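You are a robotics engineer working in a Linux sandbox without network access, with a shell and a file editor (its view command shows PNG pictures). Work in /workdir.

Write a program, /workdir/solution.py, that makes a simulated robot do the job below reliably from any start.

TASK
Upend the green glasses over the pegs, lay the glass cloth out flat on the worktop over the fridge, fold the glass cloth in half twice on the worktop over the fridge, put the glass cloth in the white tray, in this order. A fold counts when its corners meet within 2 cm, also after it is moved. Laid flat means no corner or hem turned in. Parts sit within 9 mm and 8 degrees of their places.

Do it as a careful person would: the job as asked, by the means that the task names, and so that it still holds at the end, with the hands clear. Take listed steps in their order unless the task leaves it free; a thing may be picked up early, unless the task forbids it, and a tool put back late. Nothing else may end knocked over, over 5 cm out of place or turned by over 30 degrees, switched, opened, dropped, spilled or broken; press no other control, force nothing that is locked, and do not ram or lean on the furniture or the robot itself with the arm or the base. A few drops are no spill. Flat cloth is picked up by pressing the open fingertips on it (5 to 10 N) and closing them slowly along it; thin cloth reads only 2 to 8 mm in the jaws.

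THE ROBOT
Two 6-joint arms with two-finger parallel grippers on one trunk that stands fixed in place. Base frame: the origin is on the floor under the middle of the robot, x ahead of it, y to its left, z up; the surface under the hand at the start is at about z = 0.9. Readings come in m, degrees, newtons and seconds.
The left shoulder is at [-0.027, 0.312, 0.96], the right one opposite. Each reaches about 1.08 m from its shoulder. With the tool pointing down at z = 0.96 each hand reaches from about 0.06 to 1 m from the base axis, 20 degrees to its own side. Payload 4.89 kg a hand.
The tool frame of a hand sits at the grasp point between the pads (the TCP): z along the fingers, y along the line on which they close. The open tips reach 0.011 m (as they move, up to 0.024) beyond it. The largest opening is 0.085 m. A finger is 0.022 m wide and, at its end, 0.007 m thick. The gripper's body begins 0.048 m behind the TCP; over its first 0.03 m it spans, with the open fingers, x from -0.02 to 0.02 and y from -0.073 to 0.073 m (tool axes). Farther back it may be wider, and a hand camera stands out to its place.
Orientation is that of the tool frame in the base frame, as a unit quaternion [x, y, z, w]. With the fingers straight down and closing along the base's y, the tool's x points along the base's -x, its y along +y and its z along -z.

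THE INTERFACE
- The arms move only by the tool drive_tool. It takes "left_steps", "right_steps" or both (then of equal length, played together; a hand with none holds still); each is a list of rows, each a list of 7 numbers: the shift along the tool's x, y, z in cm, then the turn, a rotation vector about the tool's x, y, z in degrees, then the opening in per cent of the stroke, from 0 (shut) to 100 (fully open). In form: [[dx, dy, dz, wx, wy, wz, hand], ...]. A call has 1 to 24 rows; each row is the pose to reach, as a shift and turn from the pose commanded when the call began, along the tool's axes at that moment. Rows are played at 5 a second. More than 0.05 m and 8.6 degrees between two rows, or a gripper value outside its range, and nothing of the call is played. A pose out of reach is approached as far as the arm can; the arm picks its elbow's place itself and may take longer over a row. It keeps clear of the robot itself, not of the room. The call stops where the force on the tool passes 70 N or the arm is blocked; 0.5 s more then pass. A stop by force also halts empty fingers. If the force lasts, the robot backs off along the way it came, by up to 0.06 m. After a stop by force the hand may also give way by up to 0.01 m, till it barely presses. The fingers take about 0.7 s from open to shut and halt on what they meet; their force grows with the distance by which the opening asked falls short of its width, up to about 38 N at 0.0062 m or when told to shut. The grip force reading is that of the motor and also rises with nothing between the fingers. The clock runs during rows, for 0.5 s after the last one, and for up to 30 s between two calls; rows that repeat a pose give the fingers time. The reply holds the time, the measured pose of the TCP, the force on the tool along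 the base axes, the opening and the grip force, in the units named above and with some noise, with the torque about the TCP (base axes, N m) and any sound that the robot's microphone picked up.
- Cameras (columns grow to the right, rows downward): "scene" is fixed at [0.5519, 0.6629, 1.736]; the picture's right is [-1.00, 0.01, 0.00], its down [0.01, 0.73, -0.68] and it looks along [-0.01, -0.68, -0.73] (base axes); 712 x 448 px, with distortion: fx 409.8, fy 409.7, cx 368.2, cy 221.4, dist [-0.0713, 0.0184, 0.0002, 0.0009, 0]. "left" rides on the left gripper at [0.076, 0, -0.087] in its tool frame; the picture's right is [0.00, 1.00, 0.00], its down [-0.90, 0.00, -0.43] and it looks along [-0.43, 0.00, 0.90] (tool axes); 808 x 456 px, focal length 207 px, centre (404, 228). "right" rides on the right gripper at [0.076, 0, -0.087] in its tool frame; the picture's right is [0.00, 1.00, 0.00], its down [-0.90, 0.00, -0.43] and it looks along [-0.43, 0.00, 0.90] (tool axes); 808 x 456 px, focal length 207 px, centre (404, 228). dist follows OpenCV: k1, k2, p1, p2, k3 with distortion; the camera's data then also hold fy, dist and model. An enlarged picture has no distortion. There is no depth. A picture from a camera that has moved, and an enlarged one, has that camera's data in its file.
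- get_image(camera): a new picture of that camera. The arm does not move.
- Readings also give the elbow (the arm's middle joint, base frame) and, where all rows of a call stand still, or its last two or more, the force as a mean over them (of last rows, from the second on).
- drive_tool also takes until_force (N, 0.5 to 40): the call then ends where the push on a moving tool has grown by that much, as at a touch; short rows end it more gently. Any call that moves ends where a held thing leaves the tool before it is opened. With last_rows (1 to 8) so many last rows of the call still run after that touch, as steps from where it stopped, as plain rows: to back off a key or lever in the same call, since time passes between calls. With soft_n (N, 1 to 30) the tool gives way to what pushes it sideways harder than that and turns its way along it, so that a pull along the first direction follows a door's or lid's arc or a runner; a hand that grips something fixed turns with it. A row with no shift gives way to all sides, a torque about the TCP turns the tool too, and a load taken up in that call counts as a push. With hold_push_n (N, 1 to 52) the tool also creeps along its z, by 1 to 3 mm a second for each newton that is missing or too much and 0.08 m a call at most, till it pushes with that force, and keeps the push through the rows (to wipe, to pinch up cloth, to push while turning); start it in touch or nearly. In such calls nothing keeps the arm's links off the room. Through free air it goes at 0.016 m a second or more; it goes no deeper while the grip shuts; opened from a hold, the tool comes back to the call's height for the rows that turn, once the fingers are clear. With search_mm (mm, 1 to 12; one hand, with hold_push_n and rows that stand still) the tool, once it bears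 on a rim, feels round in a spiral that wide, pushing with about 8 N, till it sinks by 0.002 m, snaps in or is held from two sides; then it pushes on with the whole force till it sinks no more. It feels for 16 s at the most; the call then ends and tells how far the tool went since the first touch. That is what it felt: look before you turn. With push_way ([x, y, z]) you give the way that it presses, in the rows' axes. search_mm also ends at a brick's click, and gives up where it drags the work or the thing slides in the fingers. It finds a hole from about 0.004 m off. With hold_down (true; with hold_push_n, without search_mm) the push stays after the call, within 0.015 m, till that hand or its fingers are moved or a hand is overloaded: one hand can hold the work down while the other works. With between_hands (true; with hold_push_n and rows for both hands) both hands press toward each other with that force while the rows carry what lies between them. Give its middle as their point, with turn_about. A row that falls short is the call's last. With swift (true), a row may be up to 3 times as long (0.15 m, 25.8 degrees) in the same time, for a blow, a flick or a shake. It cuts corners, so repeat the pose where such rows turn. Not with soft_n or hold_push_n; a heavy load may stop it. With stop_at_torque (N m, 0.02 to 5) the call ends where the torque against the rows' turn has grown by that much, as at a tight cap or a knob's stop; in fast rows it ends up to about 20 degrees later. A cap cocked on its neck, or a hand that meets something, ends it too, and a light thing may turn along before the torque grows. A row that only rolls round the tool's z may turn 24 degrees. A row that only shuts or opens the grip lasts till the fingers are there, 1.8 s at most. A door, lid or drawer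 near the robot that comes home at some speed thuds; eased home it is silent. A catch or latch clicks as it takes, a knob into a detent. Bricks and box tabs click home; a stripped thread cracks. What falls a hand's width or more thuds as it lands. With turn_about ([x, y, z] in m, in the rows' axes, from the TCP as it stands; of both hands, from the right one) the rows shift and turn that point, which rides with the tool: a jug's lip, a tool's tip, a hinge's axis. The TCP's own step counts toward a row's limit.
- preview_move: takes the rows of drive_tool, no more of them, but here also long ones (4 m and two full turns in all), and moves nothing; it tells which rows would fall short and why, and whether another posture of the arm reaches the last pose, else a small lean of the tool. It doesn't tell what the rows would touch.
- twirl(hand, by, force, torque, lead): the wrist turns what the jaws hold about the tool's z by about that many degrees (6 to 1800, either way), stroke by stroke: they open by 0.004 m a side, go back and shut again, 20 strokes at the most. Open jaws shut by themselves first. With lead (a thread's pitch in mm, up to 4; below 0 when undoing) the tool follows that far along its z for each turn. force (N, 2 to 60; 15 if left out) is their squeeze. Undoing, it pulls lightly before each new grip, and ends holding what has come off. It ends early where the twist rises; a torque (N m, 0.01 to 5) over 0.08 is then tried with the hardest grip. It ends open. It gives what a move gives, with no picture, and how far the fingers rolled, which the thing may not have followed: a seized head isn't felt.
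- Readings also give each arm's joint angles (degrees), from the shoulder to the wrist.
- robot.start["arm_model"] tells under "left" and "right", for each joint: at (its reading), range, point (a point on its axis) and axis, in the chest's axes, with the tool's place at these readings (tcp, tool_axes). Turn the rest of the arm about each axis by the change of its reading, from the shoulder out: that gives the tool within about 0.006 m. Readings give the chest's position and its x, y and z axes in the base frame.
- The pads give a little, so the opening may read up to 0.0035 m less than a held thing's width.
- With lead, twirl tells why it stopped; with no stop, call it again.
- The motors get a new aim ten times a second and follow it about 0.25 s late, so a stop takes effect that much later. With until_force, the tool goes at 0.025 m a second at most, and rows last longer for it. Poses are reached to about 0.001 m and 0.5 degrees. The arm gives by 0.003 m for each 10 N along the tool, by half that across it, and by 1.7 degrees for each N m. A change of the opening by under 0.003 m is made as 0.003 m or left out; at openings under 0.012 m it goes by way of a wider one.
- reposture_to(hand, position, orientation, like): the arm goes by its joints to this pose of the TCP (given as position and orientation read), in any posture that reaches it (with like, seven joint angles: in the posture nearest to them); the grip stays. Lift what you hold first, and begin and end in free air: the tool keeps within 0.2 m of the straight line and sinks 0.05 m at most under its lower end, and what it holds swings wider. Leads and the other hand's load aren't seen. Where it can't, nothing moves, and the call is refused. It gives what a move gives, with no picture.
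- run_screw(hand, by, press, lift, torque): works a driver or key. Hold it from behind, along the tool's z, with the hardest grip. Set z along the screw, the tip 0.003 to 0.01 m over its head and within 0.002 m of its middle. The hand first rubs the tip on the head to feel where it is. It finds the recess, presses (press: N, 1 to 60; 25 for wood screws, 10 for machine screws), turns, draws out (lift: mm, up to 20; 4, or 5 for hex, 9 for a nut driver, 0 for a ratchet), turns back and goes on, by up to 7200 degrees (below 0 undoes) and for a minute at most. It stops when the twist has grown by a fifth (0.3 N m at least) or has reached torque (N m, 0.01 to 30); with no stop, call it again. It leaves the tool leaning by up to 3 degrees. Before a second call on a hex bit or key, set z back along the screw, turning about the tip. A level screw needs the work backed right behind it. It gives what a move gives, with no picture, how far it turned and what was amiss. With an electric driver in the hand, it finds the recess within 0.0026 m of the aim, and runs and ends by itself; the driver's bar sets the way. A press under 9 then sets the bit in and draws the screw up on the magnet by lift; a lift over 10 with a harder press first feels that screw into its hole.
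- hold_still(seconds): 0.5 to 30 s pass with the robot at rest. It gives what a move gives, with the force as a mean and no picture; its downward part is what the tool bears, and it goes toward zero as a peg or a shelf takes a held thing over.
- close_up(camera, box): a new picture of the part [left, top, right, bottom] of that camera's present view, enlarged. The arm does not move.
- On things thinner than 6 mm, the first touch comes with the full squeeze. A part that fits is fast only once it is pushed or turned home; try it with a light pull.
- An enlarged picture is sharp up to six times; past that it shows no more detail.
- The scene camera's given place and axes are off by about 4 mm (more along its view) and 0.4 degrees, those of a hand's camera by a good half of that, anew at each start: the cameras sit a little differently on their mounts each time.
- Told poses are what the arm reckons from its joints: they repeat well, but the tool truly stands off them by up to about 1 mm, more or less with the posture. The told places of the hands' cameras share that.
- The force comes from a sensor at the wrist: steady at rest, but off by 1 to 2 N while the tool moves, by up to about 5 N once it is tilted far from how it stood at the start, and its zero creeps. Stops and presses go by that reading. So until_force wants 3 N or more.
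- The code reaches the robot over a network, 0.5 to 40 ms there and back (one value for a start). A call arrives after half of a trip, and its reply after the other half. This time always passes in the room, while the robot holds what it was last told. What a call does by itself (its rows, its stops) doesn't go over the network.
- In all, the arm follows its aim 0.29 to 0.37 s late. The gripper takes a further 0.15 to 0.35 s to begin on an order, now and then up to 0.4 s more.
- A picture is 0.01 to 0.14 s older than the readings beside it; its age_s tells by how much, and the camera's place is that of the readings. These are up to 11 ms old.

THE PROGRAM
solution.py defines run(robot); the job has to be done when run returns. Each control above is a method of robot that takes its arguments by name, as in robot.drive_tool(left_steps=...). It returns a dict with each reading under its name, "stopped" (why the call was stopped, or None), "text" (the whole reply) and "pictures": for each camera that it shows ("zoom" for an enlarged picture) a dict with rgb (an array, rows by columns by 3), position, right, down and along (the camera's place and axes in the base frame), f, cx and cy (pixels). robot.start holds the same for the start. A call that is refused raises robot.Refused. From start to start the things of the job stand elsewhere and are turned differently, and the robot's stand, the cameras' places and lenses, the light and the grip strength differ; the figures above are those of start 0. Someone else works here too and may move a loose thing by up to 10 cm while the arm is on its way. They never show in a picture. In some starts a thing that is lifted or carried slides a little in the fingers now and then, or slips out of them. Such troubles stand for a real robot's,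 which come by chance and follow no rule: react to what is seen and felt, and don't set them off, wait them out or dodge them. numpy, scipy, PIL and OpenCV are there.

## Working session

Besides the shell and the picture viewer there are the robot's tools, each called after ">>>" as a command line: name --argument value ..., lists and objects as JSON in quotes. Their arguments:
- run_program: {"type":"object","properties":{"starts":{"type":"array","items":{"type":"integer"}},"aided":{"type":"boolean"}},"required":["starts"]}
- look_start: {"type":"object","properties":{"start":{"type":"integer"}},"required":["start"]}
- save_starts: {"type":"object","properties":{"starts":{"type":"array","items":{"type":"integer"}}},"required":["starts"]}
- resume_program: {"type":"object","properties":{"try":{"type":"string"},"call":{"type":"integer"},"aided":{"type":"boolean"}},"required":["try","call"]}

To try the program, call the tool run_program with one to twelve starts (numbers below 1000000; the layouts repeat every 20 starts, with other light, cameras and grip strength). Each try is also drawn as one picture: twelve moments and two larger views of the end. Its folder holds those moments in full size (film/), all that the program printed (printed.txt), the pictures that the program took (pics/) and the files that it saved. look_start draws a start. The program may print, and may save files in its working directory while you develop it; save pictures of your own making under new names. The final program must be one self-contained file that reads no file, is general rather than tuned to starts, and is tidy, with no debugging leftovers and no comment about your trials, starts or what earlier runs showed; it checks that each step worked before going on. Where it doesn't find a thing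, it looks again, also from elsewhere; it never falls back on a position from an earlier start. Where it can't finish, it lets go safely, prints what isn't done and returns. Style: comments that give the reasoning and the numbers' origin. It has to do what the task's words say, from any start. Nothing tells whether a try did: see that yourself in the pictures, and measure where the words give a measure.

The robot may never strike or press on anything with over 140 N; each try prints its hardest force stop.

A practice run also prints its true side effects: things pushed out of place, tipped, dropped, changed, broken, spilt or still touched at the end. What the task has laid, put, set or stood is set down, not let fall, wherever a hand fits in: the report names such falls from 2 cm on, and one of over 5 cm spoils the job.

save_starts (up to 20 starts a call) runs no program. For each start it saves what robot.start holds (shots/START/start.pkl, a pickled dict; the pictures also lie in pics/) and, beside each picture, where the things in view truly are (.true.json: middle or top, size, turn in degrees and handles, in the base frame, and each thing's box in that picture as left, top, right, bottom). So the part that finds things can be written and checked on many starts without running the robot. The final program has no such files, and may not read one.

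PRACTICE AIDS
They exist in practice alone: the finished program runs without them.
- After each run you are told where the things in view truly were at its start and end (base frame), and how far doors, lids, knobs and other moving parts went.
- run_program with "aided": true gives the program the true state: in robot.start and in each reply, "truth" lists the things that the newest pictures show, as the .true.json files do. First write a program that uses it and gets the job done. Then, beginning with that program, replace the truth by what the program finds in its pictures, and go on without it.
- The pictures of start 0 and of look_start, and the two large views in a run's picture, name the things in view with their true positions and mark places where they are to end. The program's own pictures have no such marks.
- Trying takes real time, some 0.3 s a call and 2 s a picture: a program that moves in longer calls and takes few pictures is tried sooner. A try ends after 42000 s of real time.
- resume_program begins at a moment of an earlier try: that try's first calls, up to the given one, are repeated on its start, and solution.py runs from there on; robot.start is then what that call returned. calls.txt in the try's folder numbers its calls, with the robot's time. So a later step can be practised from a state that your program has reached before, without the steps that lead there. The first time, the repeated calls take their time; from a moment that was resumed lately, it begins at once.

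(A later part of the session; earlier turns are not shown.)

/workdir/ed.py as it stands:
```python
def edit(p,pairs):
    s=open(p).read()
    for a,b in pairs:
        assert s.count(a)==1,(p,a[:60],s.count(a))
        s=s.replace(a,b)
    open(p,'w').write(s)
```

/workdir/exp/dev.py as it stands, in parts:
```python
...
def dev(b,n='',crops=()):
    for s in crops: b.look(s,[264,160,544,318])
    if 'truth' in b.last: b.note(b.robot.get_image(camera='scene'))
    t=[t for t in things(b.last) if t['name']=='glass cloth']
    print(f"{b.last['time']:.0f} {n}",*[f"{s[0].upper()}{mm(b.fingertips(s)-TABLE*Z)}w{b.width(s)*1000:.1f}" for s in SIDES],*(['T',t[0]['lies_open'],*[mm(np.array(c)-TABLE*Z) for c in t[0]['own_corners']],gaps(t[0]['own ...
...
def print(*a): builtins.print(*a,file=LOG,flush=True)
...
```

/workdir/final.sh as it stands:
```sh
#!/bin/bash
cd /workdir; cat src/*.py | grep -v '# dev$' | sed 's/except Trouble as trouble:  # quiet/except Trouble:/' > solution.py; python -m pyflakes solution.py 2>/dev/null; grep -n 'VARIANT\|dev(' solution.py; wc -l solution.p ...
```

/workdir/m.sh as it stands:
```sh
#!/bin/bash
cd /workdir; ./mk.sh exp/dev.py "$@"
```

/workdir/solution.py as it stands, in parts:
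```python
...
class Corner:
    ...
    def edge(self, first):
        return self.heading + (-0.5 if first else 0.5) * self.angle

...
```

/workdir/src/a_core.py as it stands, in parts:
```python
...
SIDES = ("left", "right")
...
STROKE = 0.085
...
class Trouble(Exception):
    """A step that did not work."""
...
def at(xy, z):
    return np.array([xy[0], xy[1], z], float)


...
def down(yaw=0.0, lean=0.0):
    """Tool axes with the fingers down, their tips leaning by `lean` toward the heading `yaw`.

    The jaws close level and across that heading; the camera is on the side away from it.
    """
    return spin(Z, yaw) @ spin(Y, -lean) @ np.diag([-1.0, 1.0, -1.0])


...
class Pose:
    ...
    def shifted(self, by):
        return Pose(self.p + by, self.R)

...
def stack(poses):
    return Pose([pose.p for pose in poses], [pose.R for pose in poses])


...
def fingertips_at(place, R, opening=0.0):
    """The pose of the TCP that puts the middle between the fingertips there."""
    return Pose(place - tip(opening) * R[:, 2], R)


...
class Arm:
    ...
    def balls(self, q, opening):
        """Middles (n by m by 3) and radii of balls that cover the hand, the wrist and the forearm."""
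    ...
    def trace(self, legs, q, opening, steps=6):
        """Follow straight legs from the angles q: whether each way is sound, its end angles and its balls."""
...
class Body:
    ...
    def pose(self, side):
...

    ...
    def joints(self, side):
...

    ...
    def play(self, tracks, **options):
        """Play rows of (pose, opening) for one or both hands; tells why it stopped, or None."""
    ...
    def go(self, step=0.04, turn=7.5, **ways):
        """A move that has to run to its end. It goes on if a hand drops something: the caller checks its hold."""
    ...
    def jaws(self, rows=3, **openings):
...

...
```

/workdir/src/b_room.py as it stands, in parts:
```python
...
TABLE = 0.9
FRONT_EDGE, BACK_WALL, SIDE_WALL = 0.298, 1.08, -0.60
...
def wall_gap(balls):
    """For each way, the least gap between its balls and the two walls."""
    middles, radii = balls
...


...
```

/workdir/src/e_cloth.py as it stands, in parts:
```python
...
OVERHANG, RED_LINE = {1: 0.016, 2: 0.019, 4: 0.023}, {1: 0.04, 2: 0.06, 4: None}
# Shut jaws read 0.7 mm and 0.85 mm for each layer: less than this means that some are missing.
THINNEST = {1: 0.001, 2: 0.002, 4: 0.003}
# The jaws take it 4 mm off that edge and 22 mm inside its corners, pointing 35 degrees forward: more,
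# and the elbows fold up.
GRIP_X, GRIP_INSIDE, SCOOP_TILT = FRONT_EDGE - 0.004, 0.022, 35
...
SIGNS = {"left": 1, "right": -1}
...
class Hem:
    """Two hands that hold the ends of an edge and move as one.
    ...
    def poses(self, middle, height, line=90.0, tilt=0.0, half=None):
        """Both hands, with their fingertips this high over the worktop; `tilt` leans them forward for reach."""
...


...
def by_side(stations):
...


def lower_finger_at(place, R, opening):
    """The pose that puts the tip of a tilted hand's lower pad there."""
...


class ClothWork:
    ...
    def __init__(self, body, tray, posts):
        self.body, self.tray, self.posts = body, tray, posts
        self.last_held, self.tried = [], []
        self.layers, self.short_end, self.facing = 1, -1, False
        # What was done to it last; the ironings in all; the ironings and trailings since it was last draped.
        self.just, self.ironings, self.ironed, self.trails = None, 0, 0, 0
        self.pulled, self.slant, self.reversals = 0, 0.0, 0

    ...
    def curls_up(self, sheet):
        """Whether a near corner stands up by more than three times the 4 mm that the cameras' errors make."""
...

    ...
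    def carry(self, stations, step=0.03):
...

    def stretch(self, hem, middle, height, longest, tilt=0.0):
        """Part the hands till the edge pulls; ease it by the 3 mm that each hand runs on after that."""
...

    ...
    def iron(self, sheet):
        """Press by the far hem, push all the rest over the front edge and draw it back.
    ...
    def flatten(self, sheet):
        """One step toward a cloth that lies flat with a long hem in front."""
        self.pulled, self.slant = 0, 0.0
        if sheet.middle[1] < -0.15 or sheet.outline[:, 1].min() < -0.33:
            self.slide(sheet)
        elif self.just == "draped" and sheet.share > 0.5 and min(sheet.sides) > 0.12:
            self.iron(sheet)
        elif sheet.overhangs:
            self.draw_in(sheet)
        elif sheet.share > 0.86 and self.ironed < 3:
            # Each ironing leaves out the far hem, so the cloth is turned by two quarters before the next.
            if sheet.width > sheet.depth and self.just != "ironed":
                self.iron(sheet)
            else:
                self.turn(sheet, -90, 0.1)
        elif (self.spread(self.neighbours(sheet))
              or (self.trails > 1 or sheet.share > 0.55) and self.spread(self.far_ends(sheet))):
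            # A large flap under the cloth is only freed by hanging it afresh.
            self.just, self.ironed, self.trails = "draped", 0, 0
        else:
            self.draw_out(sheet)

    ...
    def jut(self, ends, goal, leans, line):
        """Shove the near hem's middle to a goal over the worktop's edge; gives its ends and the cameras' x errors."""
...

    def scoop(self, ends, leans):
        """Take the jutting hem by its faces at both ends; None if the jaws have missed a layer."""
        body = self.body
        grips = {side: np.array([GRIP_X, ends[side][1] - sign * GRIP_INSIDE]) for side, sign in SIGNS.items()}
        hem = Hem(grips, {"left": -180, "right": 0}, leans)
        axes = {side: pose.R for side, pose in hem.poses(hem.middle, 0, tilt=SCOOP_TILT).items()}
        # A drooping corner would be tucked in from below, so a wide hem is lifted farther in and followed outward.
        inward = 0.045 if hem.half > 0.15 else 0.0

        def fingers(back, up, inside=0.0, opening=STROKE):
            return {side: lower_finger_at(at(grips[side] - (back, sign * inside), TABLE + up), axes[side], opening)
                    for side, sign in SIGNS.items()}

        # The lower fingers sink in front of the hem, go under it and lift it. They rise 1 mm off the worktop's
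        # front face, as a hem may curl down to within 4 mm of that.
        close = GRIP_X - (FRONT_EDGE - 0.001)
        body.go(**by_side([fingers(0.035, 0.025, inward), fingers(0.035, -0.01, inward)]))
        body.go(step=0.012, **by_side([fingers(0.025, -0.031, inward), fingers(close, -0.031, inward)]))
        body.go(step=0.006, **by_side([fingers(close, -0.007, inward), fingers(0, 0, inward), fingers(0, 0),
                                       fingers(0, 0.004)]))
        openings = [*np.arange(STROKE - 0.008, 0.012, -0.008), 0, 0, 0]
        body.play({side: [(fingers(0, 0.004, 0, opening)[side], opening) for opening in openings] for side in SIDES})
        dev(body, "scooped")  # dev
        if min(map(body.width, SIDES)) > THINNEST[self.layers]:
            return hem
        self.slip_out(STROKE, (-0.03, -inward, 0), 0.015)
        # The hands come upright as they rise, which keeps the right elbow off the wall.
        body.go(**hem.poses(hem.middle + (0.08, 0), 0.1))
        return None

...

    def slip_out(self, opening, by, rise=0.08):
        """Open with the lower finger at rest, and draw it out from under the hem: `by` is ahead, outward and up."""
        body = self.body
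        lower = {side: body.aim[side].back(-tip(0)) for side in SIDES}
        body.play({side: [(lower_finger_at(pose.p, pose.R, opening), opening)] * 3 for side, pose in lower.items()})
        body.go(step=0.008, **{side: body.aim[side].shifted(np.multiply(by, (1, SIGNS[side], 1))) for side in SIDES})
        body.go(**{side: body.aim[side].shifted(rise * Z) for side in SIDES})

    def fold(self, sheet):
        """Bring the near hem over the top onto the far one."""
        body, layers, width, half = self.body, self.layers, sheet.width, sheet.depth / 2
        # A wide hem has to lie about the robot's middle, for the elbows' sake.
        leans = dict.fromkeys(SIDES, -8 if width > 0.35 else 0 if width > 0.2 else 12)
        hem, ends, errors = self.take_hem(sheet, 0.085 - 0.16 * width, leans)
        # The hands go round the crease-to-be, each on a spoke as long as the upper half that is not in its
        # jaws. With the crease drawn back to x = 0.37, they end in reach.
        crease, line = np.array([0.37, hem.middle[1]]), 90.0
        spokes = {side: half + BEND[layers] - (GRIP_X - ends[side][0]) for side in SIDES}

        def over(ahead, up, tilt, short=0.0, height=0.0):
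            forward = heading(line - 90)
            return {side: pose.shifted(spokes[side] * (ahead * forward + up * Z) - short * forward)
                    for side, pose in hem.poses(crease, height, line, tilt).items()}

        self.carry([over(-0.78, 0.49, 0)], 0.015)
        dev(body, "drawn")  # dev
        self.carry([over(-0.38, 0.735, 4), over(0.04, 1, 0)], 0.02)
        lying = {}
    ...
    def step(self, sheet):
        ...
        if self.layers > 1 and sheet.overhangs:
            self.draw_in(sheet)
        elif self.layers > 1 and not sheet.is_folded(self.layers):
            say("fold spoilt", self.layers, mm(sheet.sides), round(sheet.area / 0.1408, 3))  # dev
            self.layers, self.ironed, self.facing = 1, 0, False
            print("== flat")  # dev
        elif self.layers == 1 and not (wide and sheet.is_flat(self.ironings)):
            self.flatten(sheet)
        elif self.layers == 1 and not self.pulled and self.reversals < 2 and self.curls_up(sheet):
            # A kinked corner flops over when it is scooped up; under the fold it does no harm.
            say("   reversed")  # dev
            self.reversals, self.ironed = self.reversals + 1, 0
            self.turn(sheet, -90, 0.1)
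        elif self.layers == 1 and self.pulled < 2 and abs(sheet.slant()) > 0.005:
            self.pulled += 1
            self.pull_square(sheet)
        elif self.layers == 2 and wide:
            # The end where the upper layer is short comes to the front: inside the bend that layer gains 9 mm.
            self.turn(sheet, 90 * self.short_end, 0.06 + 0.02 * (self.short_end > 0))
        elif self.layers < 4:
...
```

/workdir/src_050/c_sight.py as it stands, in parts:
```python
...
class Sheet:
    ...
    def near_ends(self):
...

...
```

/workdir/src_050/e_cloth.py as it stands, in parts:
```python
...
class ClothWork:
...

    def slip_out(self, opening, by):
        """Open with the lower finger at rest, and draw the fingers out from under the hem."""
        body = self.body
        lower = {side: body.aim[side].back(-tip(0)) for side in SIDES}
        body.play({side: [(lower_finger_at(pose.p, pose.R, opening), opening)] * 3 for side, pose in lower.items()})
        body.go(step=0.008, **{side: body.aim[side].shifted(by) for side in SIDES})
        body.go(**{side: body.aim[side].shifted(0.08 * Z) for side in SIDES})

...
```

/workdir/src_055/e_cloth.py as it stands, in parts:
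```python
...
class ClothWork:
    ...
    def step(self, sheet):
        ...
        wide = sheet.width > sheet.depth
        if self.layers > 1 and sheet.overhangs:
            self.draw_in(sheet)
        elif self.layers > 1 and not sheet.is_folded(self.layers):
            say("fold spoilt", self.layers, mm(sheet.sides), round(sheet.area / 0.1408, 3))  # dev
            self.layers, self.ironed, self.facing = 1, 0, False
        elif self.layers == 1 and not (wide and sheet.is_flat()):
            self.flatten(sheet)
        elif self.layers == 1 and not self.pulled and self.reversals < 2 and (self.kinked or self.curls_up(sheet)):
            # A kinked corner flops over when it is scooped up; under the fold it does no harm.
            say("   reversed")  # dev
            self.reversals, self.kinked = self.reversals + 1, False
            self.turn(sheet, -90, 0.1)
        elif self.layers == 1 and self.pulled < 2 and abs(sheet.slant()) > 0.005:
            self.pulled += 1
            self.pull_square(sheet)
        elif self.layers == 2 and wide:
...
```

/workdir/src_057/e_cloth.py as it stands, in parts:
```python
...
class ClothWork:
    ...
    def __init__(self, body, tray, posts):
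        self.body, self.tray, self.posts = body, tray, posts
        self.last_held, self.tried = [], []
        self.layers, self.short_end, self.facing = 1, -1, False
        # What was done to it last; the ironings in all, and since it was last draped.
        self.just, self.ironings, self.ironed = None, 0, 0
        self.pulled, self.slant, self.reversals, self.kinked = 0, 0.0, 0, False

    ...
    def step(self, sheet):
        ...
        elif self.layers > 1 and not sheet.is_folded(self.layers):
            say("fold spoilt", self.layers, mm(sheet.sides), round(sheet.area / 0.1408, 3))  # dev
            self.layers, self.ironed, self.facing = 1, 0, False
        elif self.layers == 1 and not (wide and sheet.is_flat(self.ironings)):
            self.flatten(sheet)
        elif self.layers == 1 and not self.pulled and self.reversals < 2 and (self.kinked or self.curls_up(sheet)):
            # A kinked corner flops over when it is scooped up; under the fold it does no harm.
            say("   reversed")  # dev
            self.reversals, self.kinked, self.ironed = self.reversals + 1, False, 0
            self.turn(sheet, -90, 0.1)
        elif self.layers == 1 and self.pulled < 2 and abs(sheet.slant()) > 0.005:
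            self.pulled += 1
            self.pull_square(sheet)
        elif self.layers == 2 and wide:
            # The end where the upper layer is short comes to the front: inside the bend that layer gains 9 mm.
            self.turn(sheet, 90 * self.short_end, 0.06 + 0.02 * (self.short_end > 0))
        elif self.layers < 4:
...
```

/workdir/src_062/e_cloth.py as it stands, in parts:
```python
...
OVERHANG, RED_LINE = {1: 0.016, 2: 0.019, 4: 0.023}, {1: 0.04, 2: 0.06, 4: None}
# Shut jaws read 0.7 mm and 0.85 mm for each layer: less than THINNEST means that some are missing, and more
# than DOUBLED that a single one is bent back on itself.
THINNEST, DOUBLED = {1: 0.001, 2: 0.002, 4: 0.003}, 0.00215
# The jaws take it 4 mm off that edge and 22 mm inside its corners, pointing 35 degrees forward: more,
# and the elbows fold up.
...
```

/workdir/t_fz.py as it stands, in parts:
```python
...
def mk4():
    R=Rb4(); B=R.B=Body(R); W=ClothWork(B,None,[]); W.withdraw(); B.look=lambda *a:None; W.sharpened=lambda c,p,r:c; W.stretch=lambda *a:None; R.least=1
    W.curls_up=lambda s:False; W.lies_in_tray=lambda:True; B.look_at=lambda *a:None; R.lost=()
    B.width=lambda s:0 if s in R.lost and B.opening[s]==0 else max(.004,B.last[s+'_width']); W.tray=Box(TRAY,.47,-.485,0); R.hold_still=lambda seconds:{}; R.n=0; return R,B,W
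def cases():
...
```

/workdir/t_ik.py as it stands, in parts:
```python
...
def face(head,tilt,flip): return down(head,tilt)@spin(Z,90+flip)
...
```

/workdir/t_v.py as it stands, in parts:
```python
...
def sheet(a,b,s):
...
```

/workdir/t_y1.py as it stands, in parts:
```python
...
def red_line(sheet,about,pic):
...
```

```bash
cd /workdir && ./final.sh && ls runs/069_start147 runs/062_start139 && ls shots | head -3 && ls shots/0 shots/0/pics
```

```text
1884 solution.py
runs/062_start139:
calls.txt
film.png
printed.txt
solution.py

runs/069_start147:
calls.txt
film.png
film_a.png
log.txt
printed.txt
solution.py
truth.jsonl
0
1
10
shots/0:
pics
start.pkl

shots/0/pics:
000_left.json
000_left.png
000_left.true.json
000_right.json
000_right.png
000_right.true.json
000_scene.json
000_scene.png
000_scene.true.json
```

```bash
cd /workdir && python - <<'E'
from ed import edit
s=open('src/e_cloth.py').read()
a=s.index('    def scoop(self'); b=s.index('    def slip_out(')
s=s[:a]+'''    def scoop(self, ends, leans, at_corners):
        """Take the jutting hem by its faces at both ends; None if the jaws have missed a layer.

        A drooping corner is apt to be tucked in from below. So unless `at_corners`, a wide hem is lifted farther in,
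        and followed outward with the fingertips over the worktop, where the hem cannot drop behind them.
        """
        body = self.body
        grips = {side: np.array([GRIP_X, ends[side][1] - sign * GRIP_INSIDE]) for side, sign in SIGNS.items()}
        hem = Hem(grips, {"left": -180, "right": 0}, leans)
        axes = {side: pose.R for side, pose in hem.poses(hem.middle, 0, tilt=SCOOP_TILT).items()}
        inward = 0.045 if hem.half > 0.15 else 0.0
        start = 0.0 if at_corners else inward

        def fingers(ahead, up, inside=0.0, opening=STROKE):
            return {side: lower_finger_at(at(grips[side] + (ahead, -sign * inside), TABLE + up), axes[side], opening)
                    for side, sign in SIGNS.items()}

        # The lower fingers sink in front of the hem, go under it, and rise 2 mm off the worktop's front face.
        body.go(**by_side([fingers(-0.035, 0.025, inward), fingers(-0.035, -0.01, inward)]))
        body.go(step=0.012, **by_side([fingers(-0.025, -0.031, start), fingers(0.002, -0.031, start)]))
        outward = [fingers(0.009, 0.006, start), fingers(0.009, 0.006)] if start else []
        body.go(step=0.006, **by_side([fingers(0.002, 0.003, start), *outward, fingers(0, 0.004)]))
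        openings = [*np.arange(STROKE - 0.008, 0.012, -0.008), 0, 0, 0]
        body.play({side: [(fingers(0, 0.004, 0, opening)[side], opening) for opening in openings] for side in SIDES})
        dev(body, "scooped")  # dev
        if min(map(body.width, SIDES)) > THINNEST[self.layers]:
            return hem
        # The hands come upright as they rise, which keeps the right elbow off the wall.
        body.jaws(left=STROKE, right=STROKE)
        body.go(**hem.poses(hem.middle + (0.08, 0), 0.1))
        return None

    def take_hem(self, sheet, y, leans):
        """Shove the near hem over the worktop's edge at y, take it and draw it taut; also gives what `jut` gives.

        Of several layers, one that is missed ends short and has to jut farther; a single one would only droop more.
        """
        ends, line = sheet.near_ends(), RED_LINE[self.layers] and sheet.red_line(RED_LINE[self.layers])
        print("   line", line)  # dev
        for misses in range(3):
            self.body.opening.update(left=STROKE, right=STROKE)
            overhang = OVERHANG[self.layers] + 0.004 * misses * (self.layers > 1)
            ends, errors = self.jut(ends, np.array([FRONT_EDGE - overhang, y]), leans, line)
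            hem = self.scoop(ends, leans, misses == 1)
            if hem:
                self.carry([hem.poses(hem.middle + (0.015, 0), 0.04, tilt=20)], 0.02)
                self.stretch(hem, hem.middle + (0.015, 0), 0.04, 2 * hem.half + 0.06, 20)
                return hem, ends, errors
        raise Trouble("the jaws do not get all the cloth's layers")

'''+s[b:]
open('src/e_cloth.py','w').write(s)
edit('src/e_cloth.py',[('def slip_out(self, opening, by, rise=0.08):','def slip_out(self, opening, by):'),('shifted(rise * Z) for side in SIDES})','shifted(0.08 * Z) for side in SIDES})')])
E
python t_fz2.py 2>&1 | cut -c1-110 | tail -20; ./m.sh exp/e47.py
```

```text
fold1 -0.02 0 0.013 ['go', 'carry', 'take_hem', 'fold'] 0.139 []
fold1 -0.02 1 0.014 ['go', 'scoop', 'take_hem', 'fold'] 0.139 []
fold1 0 0 0.019 ['go', 'scoop', 'take_hem', 'fold'] 0.139 []
fold1 0 1 0.019 ['go', 'scoop', 'take_hem', 'fold'] 0.139 []
fold1 0.02 0 0.023 ['go', 'scoop', 'take_hem', 'fold'] 0.139 [('   unsound', 'left', array([0.28, 0.23, 0.92])
fold1 0.02 1 0.023 ['go', 'scoop', 'take_hem', 'fold'] 0.139 [('   unsound', 'left', array([0.28, 0.23, 0.92])
fold2 -0.02 0 0.02 ['go', 'carry', 'fold', 'step'] 0.034 []
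fold2 -0.02 1 0.068 ['go', 'jut', 'take_hem', 'fold'] 0.034 []
fold2 0 0 0.033 ['go', 'carry', 'fold', 'step'] 0.034 []
fold2 0 1 0.068 ['go', 'jut', 'take_hem', 'fold'] 0.034 []
fold2 0.02 0 0.047 ['go', 'carry', 'fold', 'step'] 0.034 [('   unsound', 'left', array([0.29, 0.14, 0.92]), ar
fold2 0.02 1 0.068 ['go', 'jut', 'take_hem', 'fold'] 0.034 [('   unsound', 'left', array([0.29, 0.14, 0.92]), 
tray -0.02 0 0.019 ['go', 'scoop', 'take_hem', 'put_in_tray'] 0.023 []
tray -0.02 1 0.019 ['go', 'scoop', 'take_hem', 'put_in_tray'] 0.035 []
tray 0 0 0.028 ['go', 'scoop', 'take_hem', 'put_in_tray'] 0.023 []
tray 0 1 0.028 ['go', 'scoop', 'take_hem', 'put_in_tray'] 0.035 []
tray 0.02 0 0.028 ['go', 'slip_out', 'put_in_tray', 'step'] 0.023 []
tray 0.02 1 0.035 ['go', 'scoop', 'take_hem', 'put_in_tray'] 0.035 []
```

```bash
cd /workdir && grep -l -i "doubled" runs/0[5-6]*/printed.txt runs/0[5-6]*/log.txt; for d in runs/05[4-9]_* runs/06[01]_*; do [ -f $d/log.txt ] && awk -v d=$d '/== fold1/{f=1} /== fold2|== flat/{f=0} f&&/scooped/{split($0,b," "); sub(/.*w/,"",b[3]); sub(/.*w/,"",b[4]); s=b[3]" "b[4]} f&&/ drawn /{split($0,b," "); sub(/.*w/,"",b[3]); sub(/.*w/,"",b[4]); w=b[3]" "b[4]} f&&/released/{print substr(d,6),s,"|",w,"|",$(NF-4),$(NF-3),$(NF-2)} f&&/mishap/{print substr(d,6),s,$0}' $d/log.txt; done | sed 's/_start/ /' | awk '{printf "%s;  ", $0} NR%3==0{print ""}'
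```

```text
runs/061_start126/printed.txt
runs/061_start131/printed.txt
runs/061_start126/log.txt
runs/061_start131/log.txt
054 72 2.0 2.0 | 1.6 2.0 | G 3 10;  054 73 2.3 1.6 | 2.0 1.6 | G 6 11;  054 74 1.5 1.5 | 1.5 1.5 | G 10 7;  
054 75 2.0 2.3 | 2.0 2.0 | G 7 8;  054 76 2.0 1.6 | 1.6 1.6 | G 10 6;  054 77 2.4 1.9 | 1.9 1.6 | G 5 5;  
054 78 1.6 1.6 | 1.6 1.6 | G 6 8;  054 79 1.6 1.6 | 1.6 1.6 | G 5 9;  054 80 2.4 1.6 | 2.4 1.6 | G 11 53;  
054 81 2.0 1.7 | 2.0 1.7 | G 5 10;  054 82 1.9 1.5 | 1.5 1.5 | G 9 5;  054 83 1.6 1.6 | 1.6 1.6 | G 7 12;  
055 84 2.0 1.7 | 1.7 1.7 | G 7 7;  055 85 2.0 2.0 | 1.5 1.5 | G 8 8;  055 86 2.0 2.0 | 2.0 2.0 | G 10 5;  
055 87 2.0 2.0 | 2.0 2.0 | G 11 7;  055 89 2.5 2.5 | 1.9 1.9 | G 8 11;  055 90 1.5 2.0 | 1.5 1.5 | G 11 9;  
055 91 2.0 2.0 | 2.0 1.7 | G 8 6;  055 96 1.5 2.0 | 1.5 1.5 | G 5 8;  055 97 2.0 1.6 | 2.0 1.6 | G 10 3;  
055 98 1.6 1.6 | 1.6 1.6 | G 5 9;  055 99 1.5 1.5 | 1.5 1.5 | G 22 3;  056 101 2.0 1.5 | 2.0 1.5 | G 16 12;  
056 102 1.6 1.6 | 1.6 1.6 | G 10 6;  056 104 2.1 2.1 | 1.5 2.1 | G 6 12;  056 105 1.6 1.9 | 1.6 1.6 | G 13 7;  
056 107 1.6 1.6 | 1.6 1.6 | G 6 5;  056 108 1.7 2.0 | 1.7 2.0 | G 9 9;  056 109 2.0 1.6 | 1.6 1.6 | G 7 12;  
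056 110 2.0 2.0 | 1.6 1.6 | G 9 17;  058 112 1.9 1.5 | 1.9 1.5 | G 7 11;  058 113 2.1 2.3 | 1.6 2.1 | G 4 11;  
058 114 1.9 1.9 | 1.9 1.9 | G 6 9;  058 115 1.9 1.9 | 1.6 1.6 | G 6 11;  058 116 2.0 1.6 | 2.0 1.6 | G 9 9;  
058 117 2.7 1.9 | 1.9 1.9 | G 8 8;  058 118 1.9 1.9 | 1.9 1.9 | G 8 13;  058 119 2.2 2.2 | 1.9 1.9 | G 7 13;  
058 120 1.7 2.0 | 1.7 1.7 | G 9 8;  058 121 1.9 1.6 | 1.6 1.6 | G 12 13;  058 122 1.6 2.4 | 1.6 1.9 | G 31 10;  
058 123 4.0 2.5 | 2.0 2.0 | G 6 14;  059 118 1.9 1.9 | 1.9 1.6 | G 9 8;  061 124 1.6 2.0 | 1.6 1.6 | G 10 4;  
061 126 2.7 1.5    mishap a corner is doubled over in the jaws 1191;  061 126 3.6 2.4    mishap a corner is doubled over in the jaws 1325;  061 127 1.9 1.7 | 1.9 1.7 | G 14 5;  
061 128 2.0 2.0    mishap the cloth is not in the fingers 543;  061 128 2.0 2.0    mishap the cloth is not in the fingers 594;  061 128 2.0 2.0    mishap a corner of the cloth is not where it was 627;  
061 128 2.0 2.0    mishap a corner of the cloth is not where it was 641;  061 128 2.0 2.0    mishap a corner of the cloth is not where it was 654;  061 128 2.0 2.0    mishap a corner of the cloth is not where it was 706;  
061 128 2.0 2.0 | 2.0 2.0 | G 21 5;  061 129 1.5 1.5 | 1.5 1.5 | G 18 5;  061 130 2.9 2.0 | 2.0 2.0 | G 7 17;  
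061 131 5.3 5.3    mishap a corner is doubled over in the jaws 982;  061 131 2.3 1.7 | 2.0 1.7 | G 13 12;  061 132 1.5 2.0 | 1.5 1.5 | G 8 5;  
061 134 2.0 1.6    mishap the cloth is not in the fingers 652;  061 134 1.6 1.6 | 1.6 1.6 | G 9 19;  061 135 1.5 1.5 | 1.5 1.5 | G 6 6;  
```

>>> resume_program --try "062_start147" --call 246 --aided true

```text
start 147: the program ran to its end; ended at 529 s after 40 calls; force stops 0; side effects: none; picture: runs/070_start147/film.png
truly, at the start (base frame, m): peg board middle [0.789, -0.341, 0.947], turned -89.0 degrees; green juice glass middle [0.657, -0.084, 0.97], turned -127.0 degrees; green juice glass middle [0.692, -0.269, 0.97], turned -107.0 degrees; green juice glass middle [0.696, -0.351, 0.97], turned -88.0 degrees; green juice glass middle [0.704, -0.444, 0.97], turned -85.0 degrees; green juice glass middle [0.676, -0.528, 0.97], turned -77.0 degrees; glass cloth middle [0.473, -0.271, 0.916], its own corners [[0.364, -0.347, 0.901], [0.594, -0.361, 0.903], [0.588, -0.199, 0.901], [0.357, -0.215, 0.901]], 28% lying open; worktop over the fridge top [0.57, 0.06, 0.9], turned -90.0 degrees; cloth tray top [0.496, -0.486, 0.904], turned 0.0 degrees; white tray middle [0.496, -0.486, 0.915], turned 0.0 degrees
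truly, at the end (base frame, m): peg board middle [0.789, -0.341, 0.947], turned -89.0 degrees; green juice glass middle [0.788, -0.204, 0.986], turned -53.0 degrees; green juice glass middle [0.792, -0.411, 0.986], turned -163.0 degrees; green juice glass middle [0.791, -0.341, 0.986], turned -152.0 degrees; green juice glass middle [0.792, -0.479, 0.986], turned 146.0 degrees; green juice glass middle [0.787, -0.268, 0.986], turned 107.0 degrees; glass cloth middle [0.452, 0.016, 0.903], its own corners [[0.524, 0.238, 0.904], [0.522, -0.194, 0.901], [0.53, -0.201, 0.907], [0.523, 0.237, 0.909]], 51% lying open; worktop over the fridge top [0.57, 0.06, 0.9], turned -90.0 degrees; cloth tray top [0.496, -0.486, 0.904], turned 0.0 degrees; small wine glass middle [0.62, 0.495, 0.976], turned -90.0 degrees; teaspoon middle [0.65, 0.415, 0.907], turned -4.0 degrees; white tray middle [0.496, -0.486, 0.915], turned 0.0 degrees; kitchen scale tare button middle [0.864, 0.205, 0.919], slid to -0.0 (shut 0.0, open 0.002)
truly, parts that move: kitchen scale tare button slides from 0 (shut) to 2 (open) mm: -0 at the start, -0 to -0 on the way, -0 at the end; fridge wall switch turns from 0 (shut) to 14 (open) degrees: -0 at the start, -0 to -0 on the way, -0 at the end; top right counter drawer slides from 0 (shut) to 655 (open) mm: 0 at the start, 0 to 0 on the way, 0 at the end; kettle switch turns from 0 (shut) to 14 (open) degrees: 0 at the start, 0 to 0 on the way, 0 at the end
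497 edge (1,-3) (278,230) (279,-202) L(302,211,77)w85.1 R(302,-180,77)w84.8 (588,238,5) (590,-193,3) (288,-204,-15) (283,235,-11) D 535 527
508 scooped L(294,208,6)w2.0 R(292,-181,1)w2.0 (581,236,5) (568,-197,1) (295,-201,-3) (281,228,25) D 522 513
   span 0.396 [-1.1 -2.  -0.9] [ 0.2  2.6 -0.2]
524 released L(503,254,108)w24.1 R(506,-220,108)w24.1 (524,238,4) (522,-194,1) (530,-201,7) (523,237,9) G 5 12 all 439
```

>>> resume_program --try "062_start146" --call 246 --aided true

```text
start 146: the program ran to its end; ended at 553 s after 42 calls; force stops 0; side effects: none; picture: runs/071_start146/film.png
truly, at the start (base frame, m): peg board middle [0.842, -0.25, 0.947], turned -95.0 degrees; green juice glass middle [0.573, -0.119, 0.97], turned -103.0 degrees; green juice glass middle [0.634, -0.285, 0.97], turned -99.0 degrees; green juice glass middle [0.738, -0.34, 0.97], turned -130.0 degrees; green juice glass middle [0.707, -0.425, 0.97], turned -96.0 degrees; green juice glass middle [0.741, -0.53, 0.97], turned -116.0 degrees; glass cloth middle [0.473, -0.271, 0.916], its own corners [[0.364, -0.347, 0.901], [0.594, -0.361, 0.903], [0.588, -0.199, 0.901], [0.357, -0.215, 0.901]], 28% lying open; worktop over the fridge top [0.57, 0.06, 0.9], turned -90.0 degrees; cloth tray top [0.48, -0.478, 0.904], turned 2.0 degrees; white tray middle [0.48, -0.478, 0.915], turned 2.0 degrees
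truly, at the end (base frame, m): peg board middle [0.842, -0.25, 0.947], turned -95.0 degrees; green juice glass middle [0.85, -0.183, 0.986], turned 3.0 degrees; green juice glass middle [0.844, -0.252, 0.986], turned -12.0 degrees; green juice glass middle [0.83, -0.394, 0.986], turned -19.0 degrees; green juice glass middle [0.857, -0.114, 0.986], turned -113.0 degrees; green juice glass middle [0.835, -0.325, 0.986], turned -54.0 degrees; glass cloth middle [0.456, 0.01, 0.903], its own corners [[0.527, 0.23, 0.901], [0.521, -0.203, 0.901], [0.527, -0.208, 0.911], [0.533, 0.23, 0.902]], 53% lying open; worktop over the fridge top [0.57, 0.06, 0.9], turned -90.0 degrees; cloth tray top [0.48, -0.478, 0.904], turned 2.0 degrees; small wine glass middle [0.62, 0.495, 0.976], turned -90.0 degrees; teaspoon middle [0.65, 0.415, 0.907], turned -4.0 degrees; white tray middle [0.48, -0.478, 0.915], turned 2.0 degrees
truly, parts that move: kitchen scale tare button slides from 0 (shut) to 2 (open) mm: -0 at the start, -0 to -0 on the way, -0 at the end; fridge wall switch turns from 0 (shut) to 14 (open) degrees: -0 at the start, -0 to -0 on the way, -0 at the end; kettle switch turns from 0 (shut) to 14 (open) degrees: 0 at the start, 0 to 0 on the way, 0 at the end
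519 edge (0,2) (282,230) (281,-207) L(303,212,79)w85.1 R(303,-182,80)w85.1 (590,235,3) (593,-199,1) (290,-208,-13) (284,232,-4) D 535 530
531 scooped L(294,208,4)w1.6 R(295,-185,6)w2.1 (587,234,2) (583,-204,1) (299,-205,0) (283,225,21) D 525 524
   span 0.4 [ 0.1 -3.4 -0.1] [-0.4  2.   1. ]
548 released L(516,248,109)w23.7 R(504,-230,107)w23.9 (527,230,1) (521,-203,1) (527,-208,11) (533,230,2) G 6 13 all 438
```

```bash
cd /workdir && python - <<'E'
from ed import edit
edit('src/e_cloth.py',[
('''# Shut jaws read 0.7 mm and 0.85 mm for each layer: less than this means that some are missing.
THINNEST = {1: 0.001, 2: 0.002, 4: 0.003}
''','''# Shut jaws read 0.7 mm and 0.85 mm for each layer: less than THINNEST means that some are missing, and more
# than DOUBLED that a single one is bent back on itself.
THINNEST, DOUBLED = {1: 0.001, 2: 0.002, 4: 0.003}, 0.00215
'''),
('self.pulled, self.slant, self.reversals = 0, 0.0, 0','self.pulled, self.slant, self.reversals, self.kinked = 0, 0.0, 0, False'),
('''        hem, ends, errors = self.take_hem(sheet, 0.085 - 0.16 * width, leans)
''','''        hem, ends, errors = self.take_hem(sheet, 0.085 - 0.16 * width, leans)
        if layers == 1 and self.reversals < 2 and max(map(body.width, SIDES)) > DOUBLED:
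            self.ironed, self.kinked = 0, True
            body.go(step=0.015, **hem.poses(hem.middle, 0.008, tilt=SCOOP_TILT))
            self.leave_hem(hem)
            raise Trouble("a corner is doubled over in the jaws")
'''),
('self.reversals < 2 and self.curls_up(sheet):','self.reversals < 2 and (self.kinked or self.curls_up(sheet)):'),
('self.reversals, self.ironed = self.reversals + 1, 0','self.reversals, self.kinked, self.ironed = self.reversals + 1, False, 0'),
('''        # The hands come upright as they rise, which keeps the right elbow off the wall.
        body.jaws(left=STROKE, right=STROKE)
        body.go(**hem.poses(hem.middle + (0.08, 0), 0.1))
        return None
''','''        self.leave_hem(hem)
        return None

    def leave_hem(self, hem):
        """Let go at the worktop's edge. The hands come upright as they rise, to keep the right elbow off the wall."""
        self.body.jaws(left=STROKE, right=STROKE)
        self.body.go(**hem.poses(hem.middle + (0.08, 0), 0.1))
'''),
('''        elif self.just == "draped" and sheet.share > 0.5 and min(sheet.sides) > 0.12:
            self.iron(sheet)
''','''        elif min(sheet.sides) > 0.12 and (self.just == "draped" and sheet.share > 0.5
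                                          or sheet.overhangs and sheet.share > 0.75):
            self.iron(sheet)
'''),
])
E
python t_el.py 2>&1 | head -12 | cut -c1-170; python t_fz.py 0.012 2>&1 | cut -c1-160 | tail; ./final.sh; python lint.py | grep -v 'unused local'; rm -rf src_072; cp -r src src_072; cp solution.py final_072.py
```

```text
doubled
    ['go', 'lift_off', 'shove', 'shove_hem'] elbow [-0.007 -0.441  1.379] gap 0.084 tcp [ 0.372 -0.142  0.995] [ 23.  -9. 121. 111.  90. -67.]
    ['go', 'jut', 'take_hem', 'fold'] elbow [-0.09  -0.472  1.354] gap 0.053 tcp [ 0.303 -0.18   0.991] [ 22. -22. 130. 108.  90. -68.]
    ['go', 'scoop', 'take_hem', 'fold'] elbow [-0.06  -0.506  1.358] gap 0.019 tcp [ 0.294 -0.152  0.971] [ 38. -20. 139. 132. 107. -52.]
    ['go', 'scoop', 'take_hem', 'fold'] elbow [ 0.031 -0.443  1.383] gap 0.082 tcp [ 0.293 -0.134  0.913] [ 50.  -5. 146. 159. 122. -43.]
    ['go', 'scoop', 'take_hem', 'fold'] elbow [-0.018 -0.474  1.374] gap 0.051 tcp [ 0.323 -0.179  0.937] [ 39. -13. 149. 159. 118. -54.]
    ['scoop', 'take_hem', 'fold', 'step'] elbow [-0.022 -0.491  1.371] gap 0.034 tcp [ 0.285 -0.177  0.928] [ 45. -15. 151. 157. 120. -48.]
    ['go', 'carry', 'take_hem', 'fold'] elbow [-0.059 -0.505  1.359] gap 0.02 tcp [ 0.294 -0.177  0.95 ] [ 39. -20. 144. 139. 112. -53.]
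    ['go', 'fold', 'step'] elbow [-0.06  -0.506  1.359] gap 0.019 tcp [ 0.294 -0.177  0.951] [ 39. -20. 144. 138. 112. -53.]
    ['jaws', 'leave_hem', 'fold', 'step'] elbow [-0.023 -0.495  1.37 ] gap 0.03 tcp [ 0.28  -0.177  0.928] [ 46. -15. 151. 156. 120. -47.]
    ['go', 'leave_hem', 'fold', 'step'] elbow [-0.051 -0.502  1.362] gap 0.023 tcp [ 0.299 -0.177  0.947] [ 39. -19. 145. 144. 114. -52.]
a corner is doubled over in the jaws

Traceback (most recent call last):
  File "/workdir/t_fz.py", line 41, in <module>
    base=P.map(one,[(n,None,()) for n in cases()])
AttributeError: 'Rb4' object has no attribute 'at'
1900 solution.py
unused globals {'run'}
[]
```

```bash
cd /workdir && sed -i 's/else max(.004,B.last/else max(.002 if W.layers==1 else .004,B.last/' t_fz.py && python t_fz.py 0.012 2>&1 | cut -c1-160 | tail; cat > t_gm.py <<'E'
from t_fz import *
R,B,W=mk4(); A=B.arms['right']
for up in (.0,.07,.14):
  print('up',up)
  for x in (.35,.38,.42,.46,.5):
    out=[]
    for y in (0,-.1,-.15,-.2,-.25,-.3,-.35,-.42):
        P=fingertips_at(at((x,y),TABLE+up),down(90),STROKE); s,q,_=A.trace([stack([P])],B.joints('right'),STROKE); out.append(round(1000*wall_gap(A.balls(q,STROKE))[0]))
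    print(x,out)
E
python t_gm.py
```

```text
('iron', 6, np.float64(0.044), ['go', 'withdraw', 'mk4', 'one'], np.float64(0.186))
('fold1', 18, np.float64(0.019), ['go', 'scoop', 'take_hem', 'fold'], np.float64(0.139))
('turn', 5, np.float64(0.044), ['go', 'withdraw', 'mk4', 'one'], np.float64(0.111))
('fold2', 19, np.float64(0.033), ['go', 'carry', 'fold', 'step'], np.float64(0.034))
('turn4', 7, np.float64(0.044), ['go', 'withdraw', 'mk4', 'one'], np.float64(0.153))
('tray', 22, np.float64(0.028), ['go', 'scoop', 'take_hem', 'put_in_tray'], np.float64(0.023))
up 0.0
0.35 [157, 108, 94, 89, 98, 118, 89, 54]
0.38 [165, 119, 104, 98, 103, 117, 86, 47]
0.42 [175, 131, 116, 108, 108, 115, 83, 39]
0.46 [184, 141, 126, 116, 112, 113, 81, 34]
0.5 [192, 150, 134, 122, 115, 111, 79, 30]
up 0.07
0.35 [133, 87, 77, 78, 93, 118, 89, 54]
0.38 [143, 100, 89, 88, 98, 118, 86, 47]
0.42 [155, 114, 102, 99, 104, 116, 83, 39]
0.46 [166, 126, 114, 108, 108, 114, 81, 34]
0.5 [177, 137, 123, 115, 112, 113, 79, 30]
up 0.14
0.35 [118, 75, 68, 72, 90, 118, 89, 54]
0.38 [129, 88, 80, 82, 96, 118, 86, 47]
0.42 [142, 103, 94, 93, 101, 117, 83, 39]
0.46 [155, 117, 106, 103, 106, 115, 81, 34]
0.5 [167, 128, 117, 110, 110, 114, 79, 30]
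```

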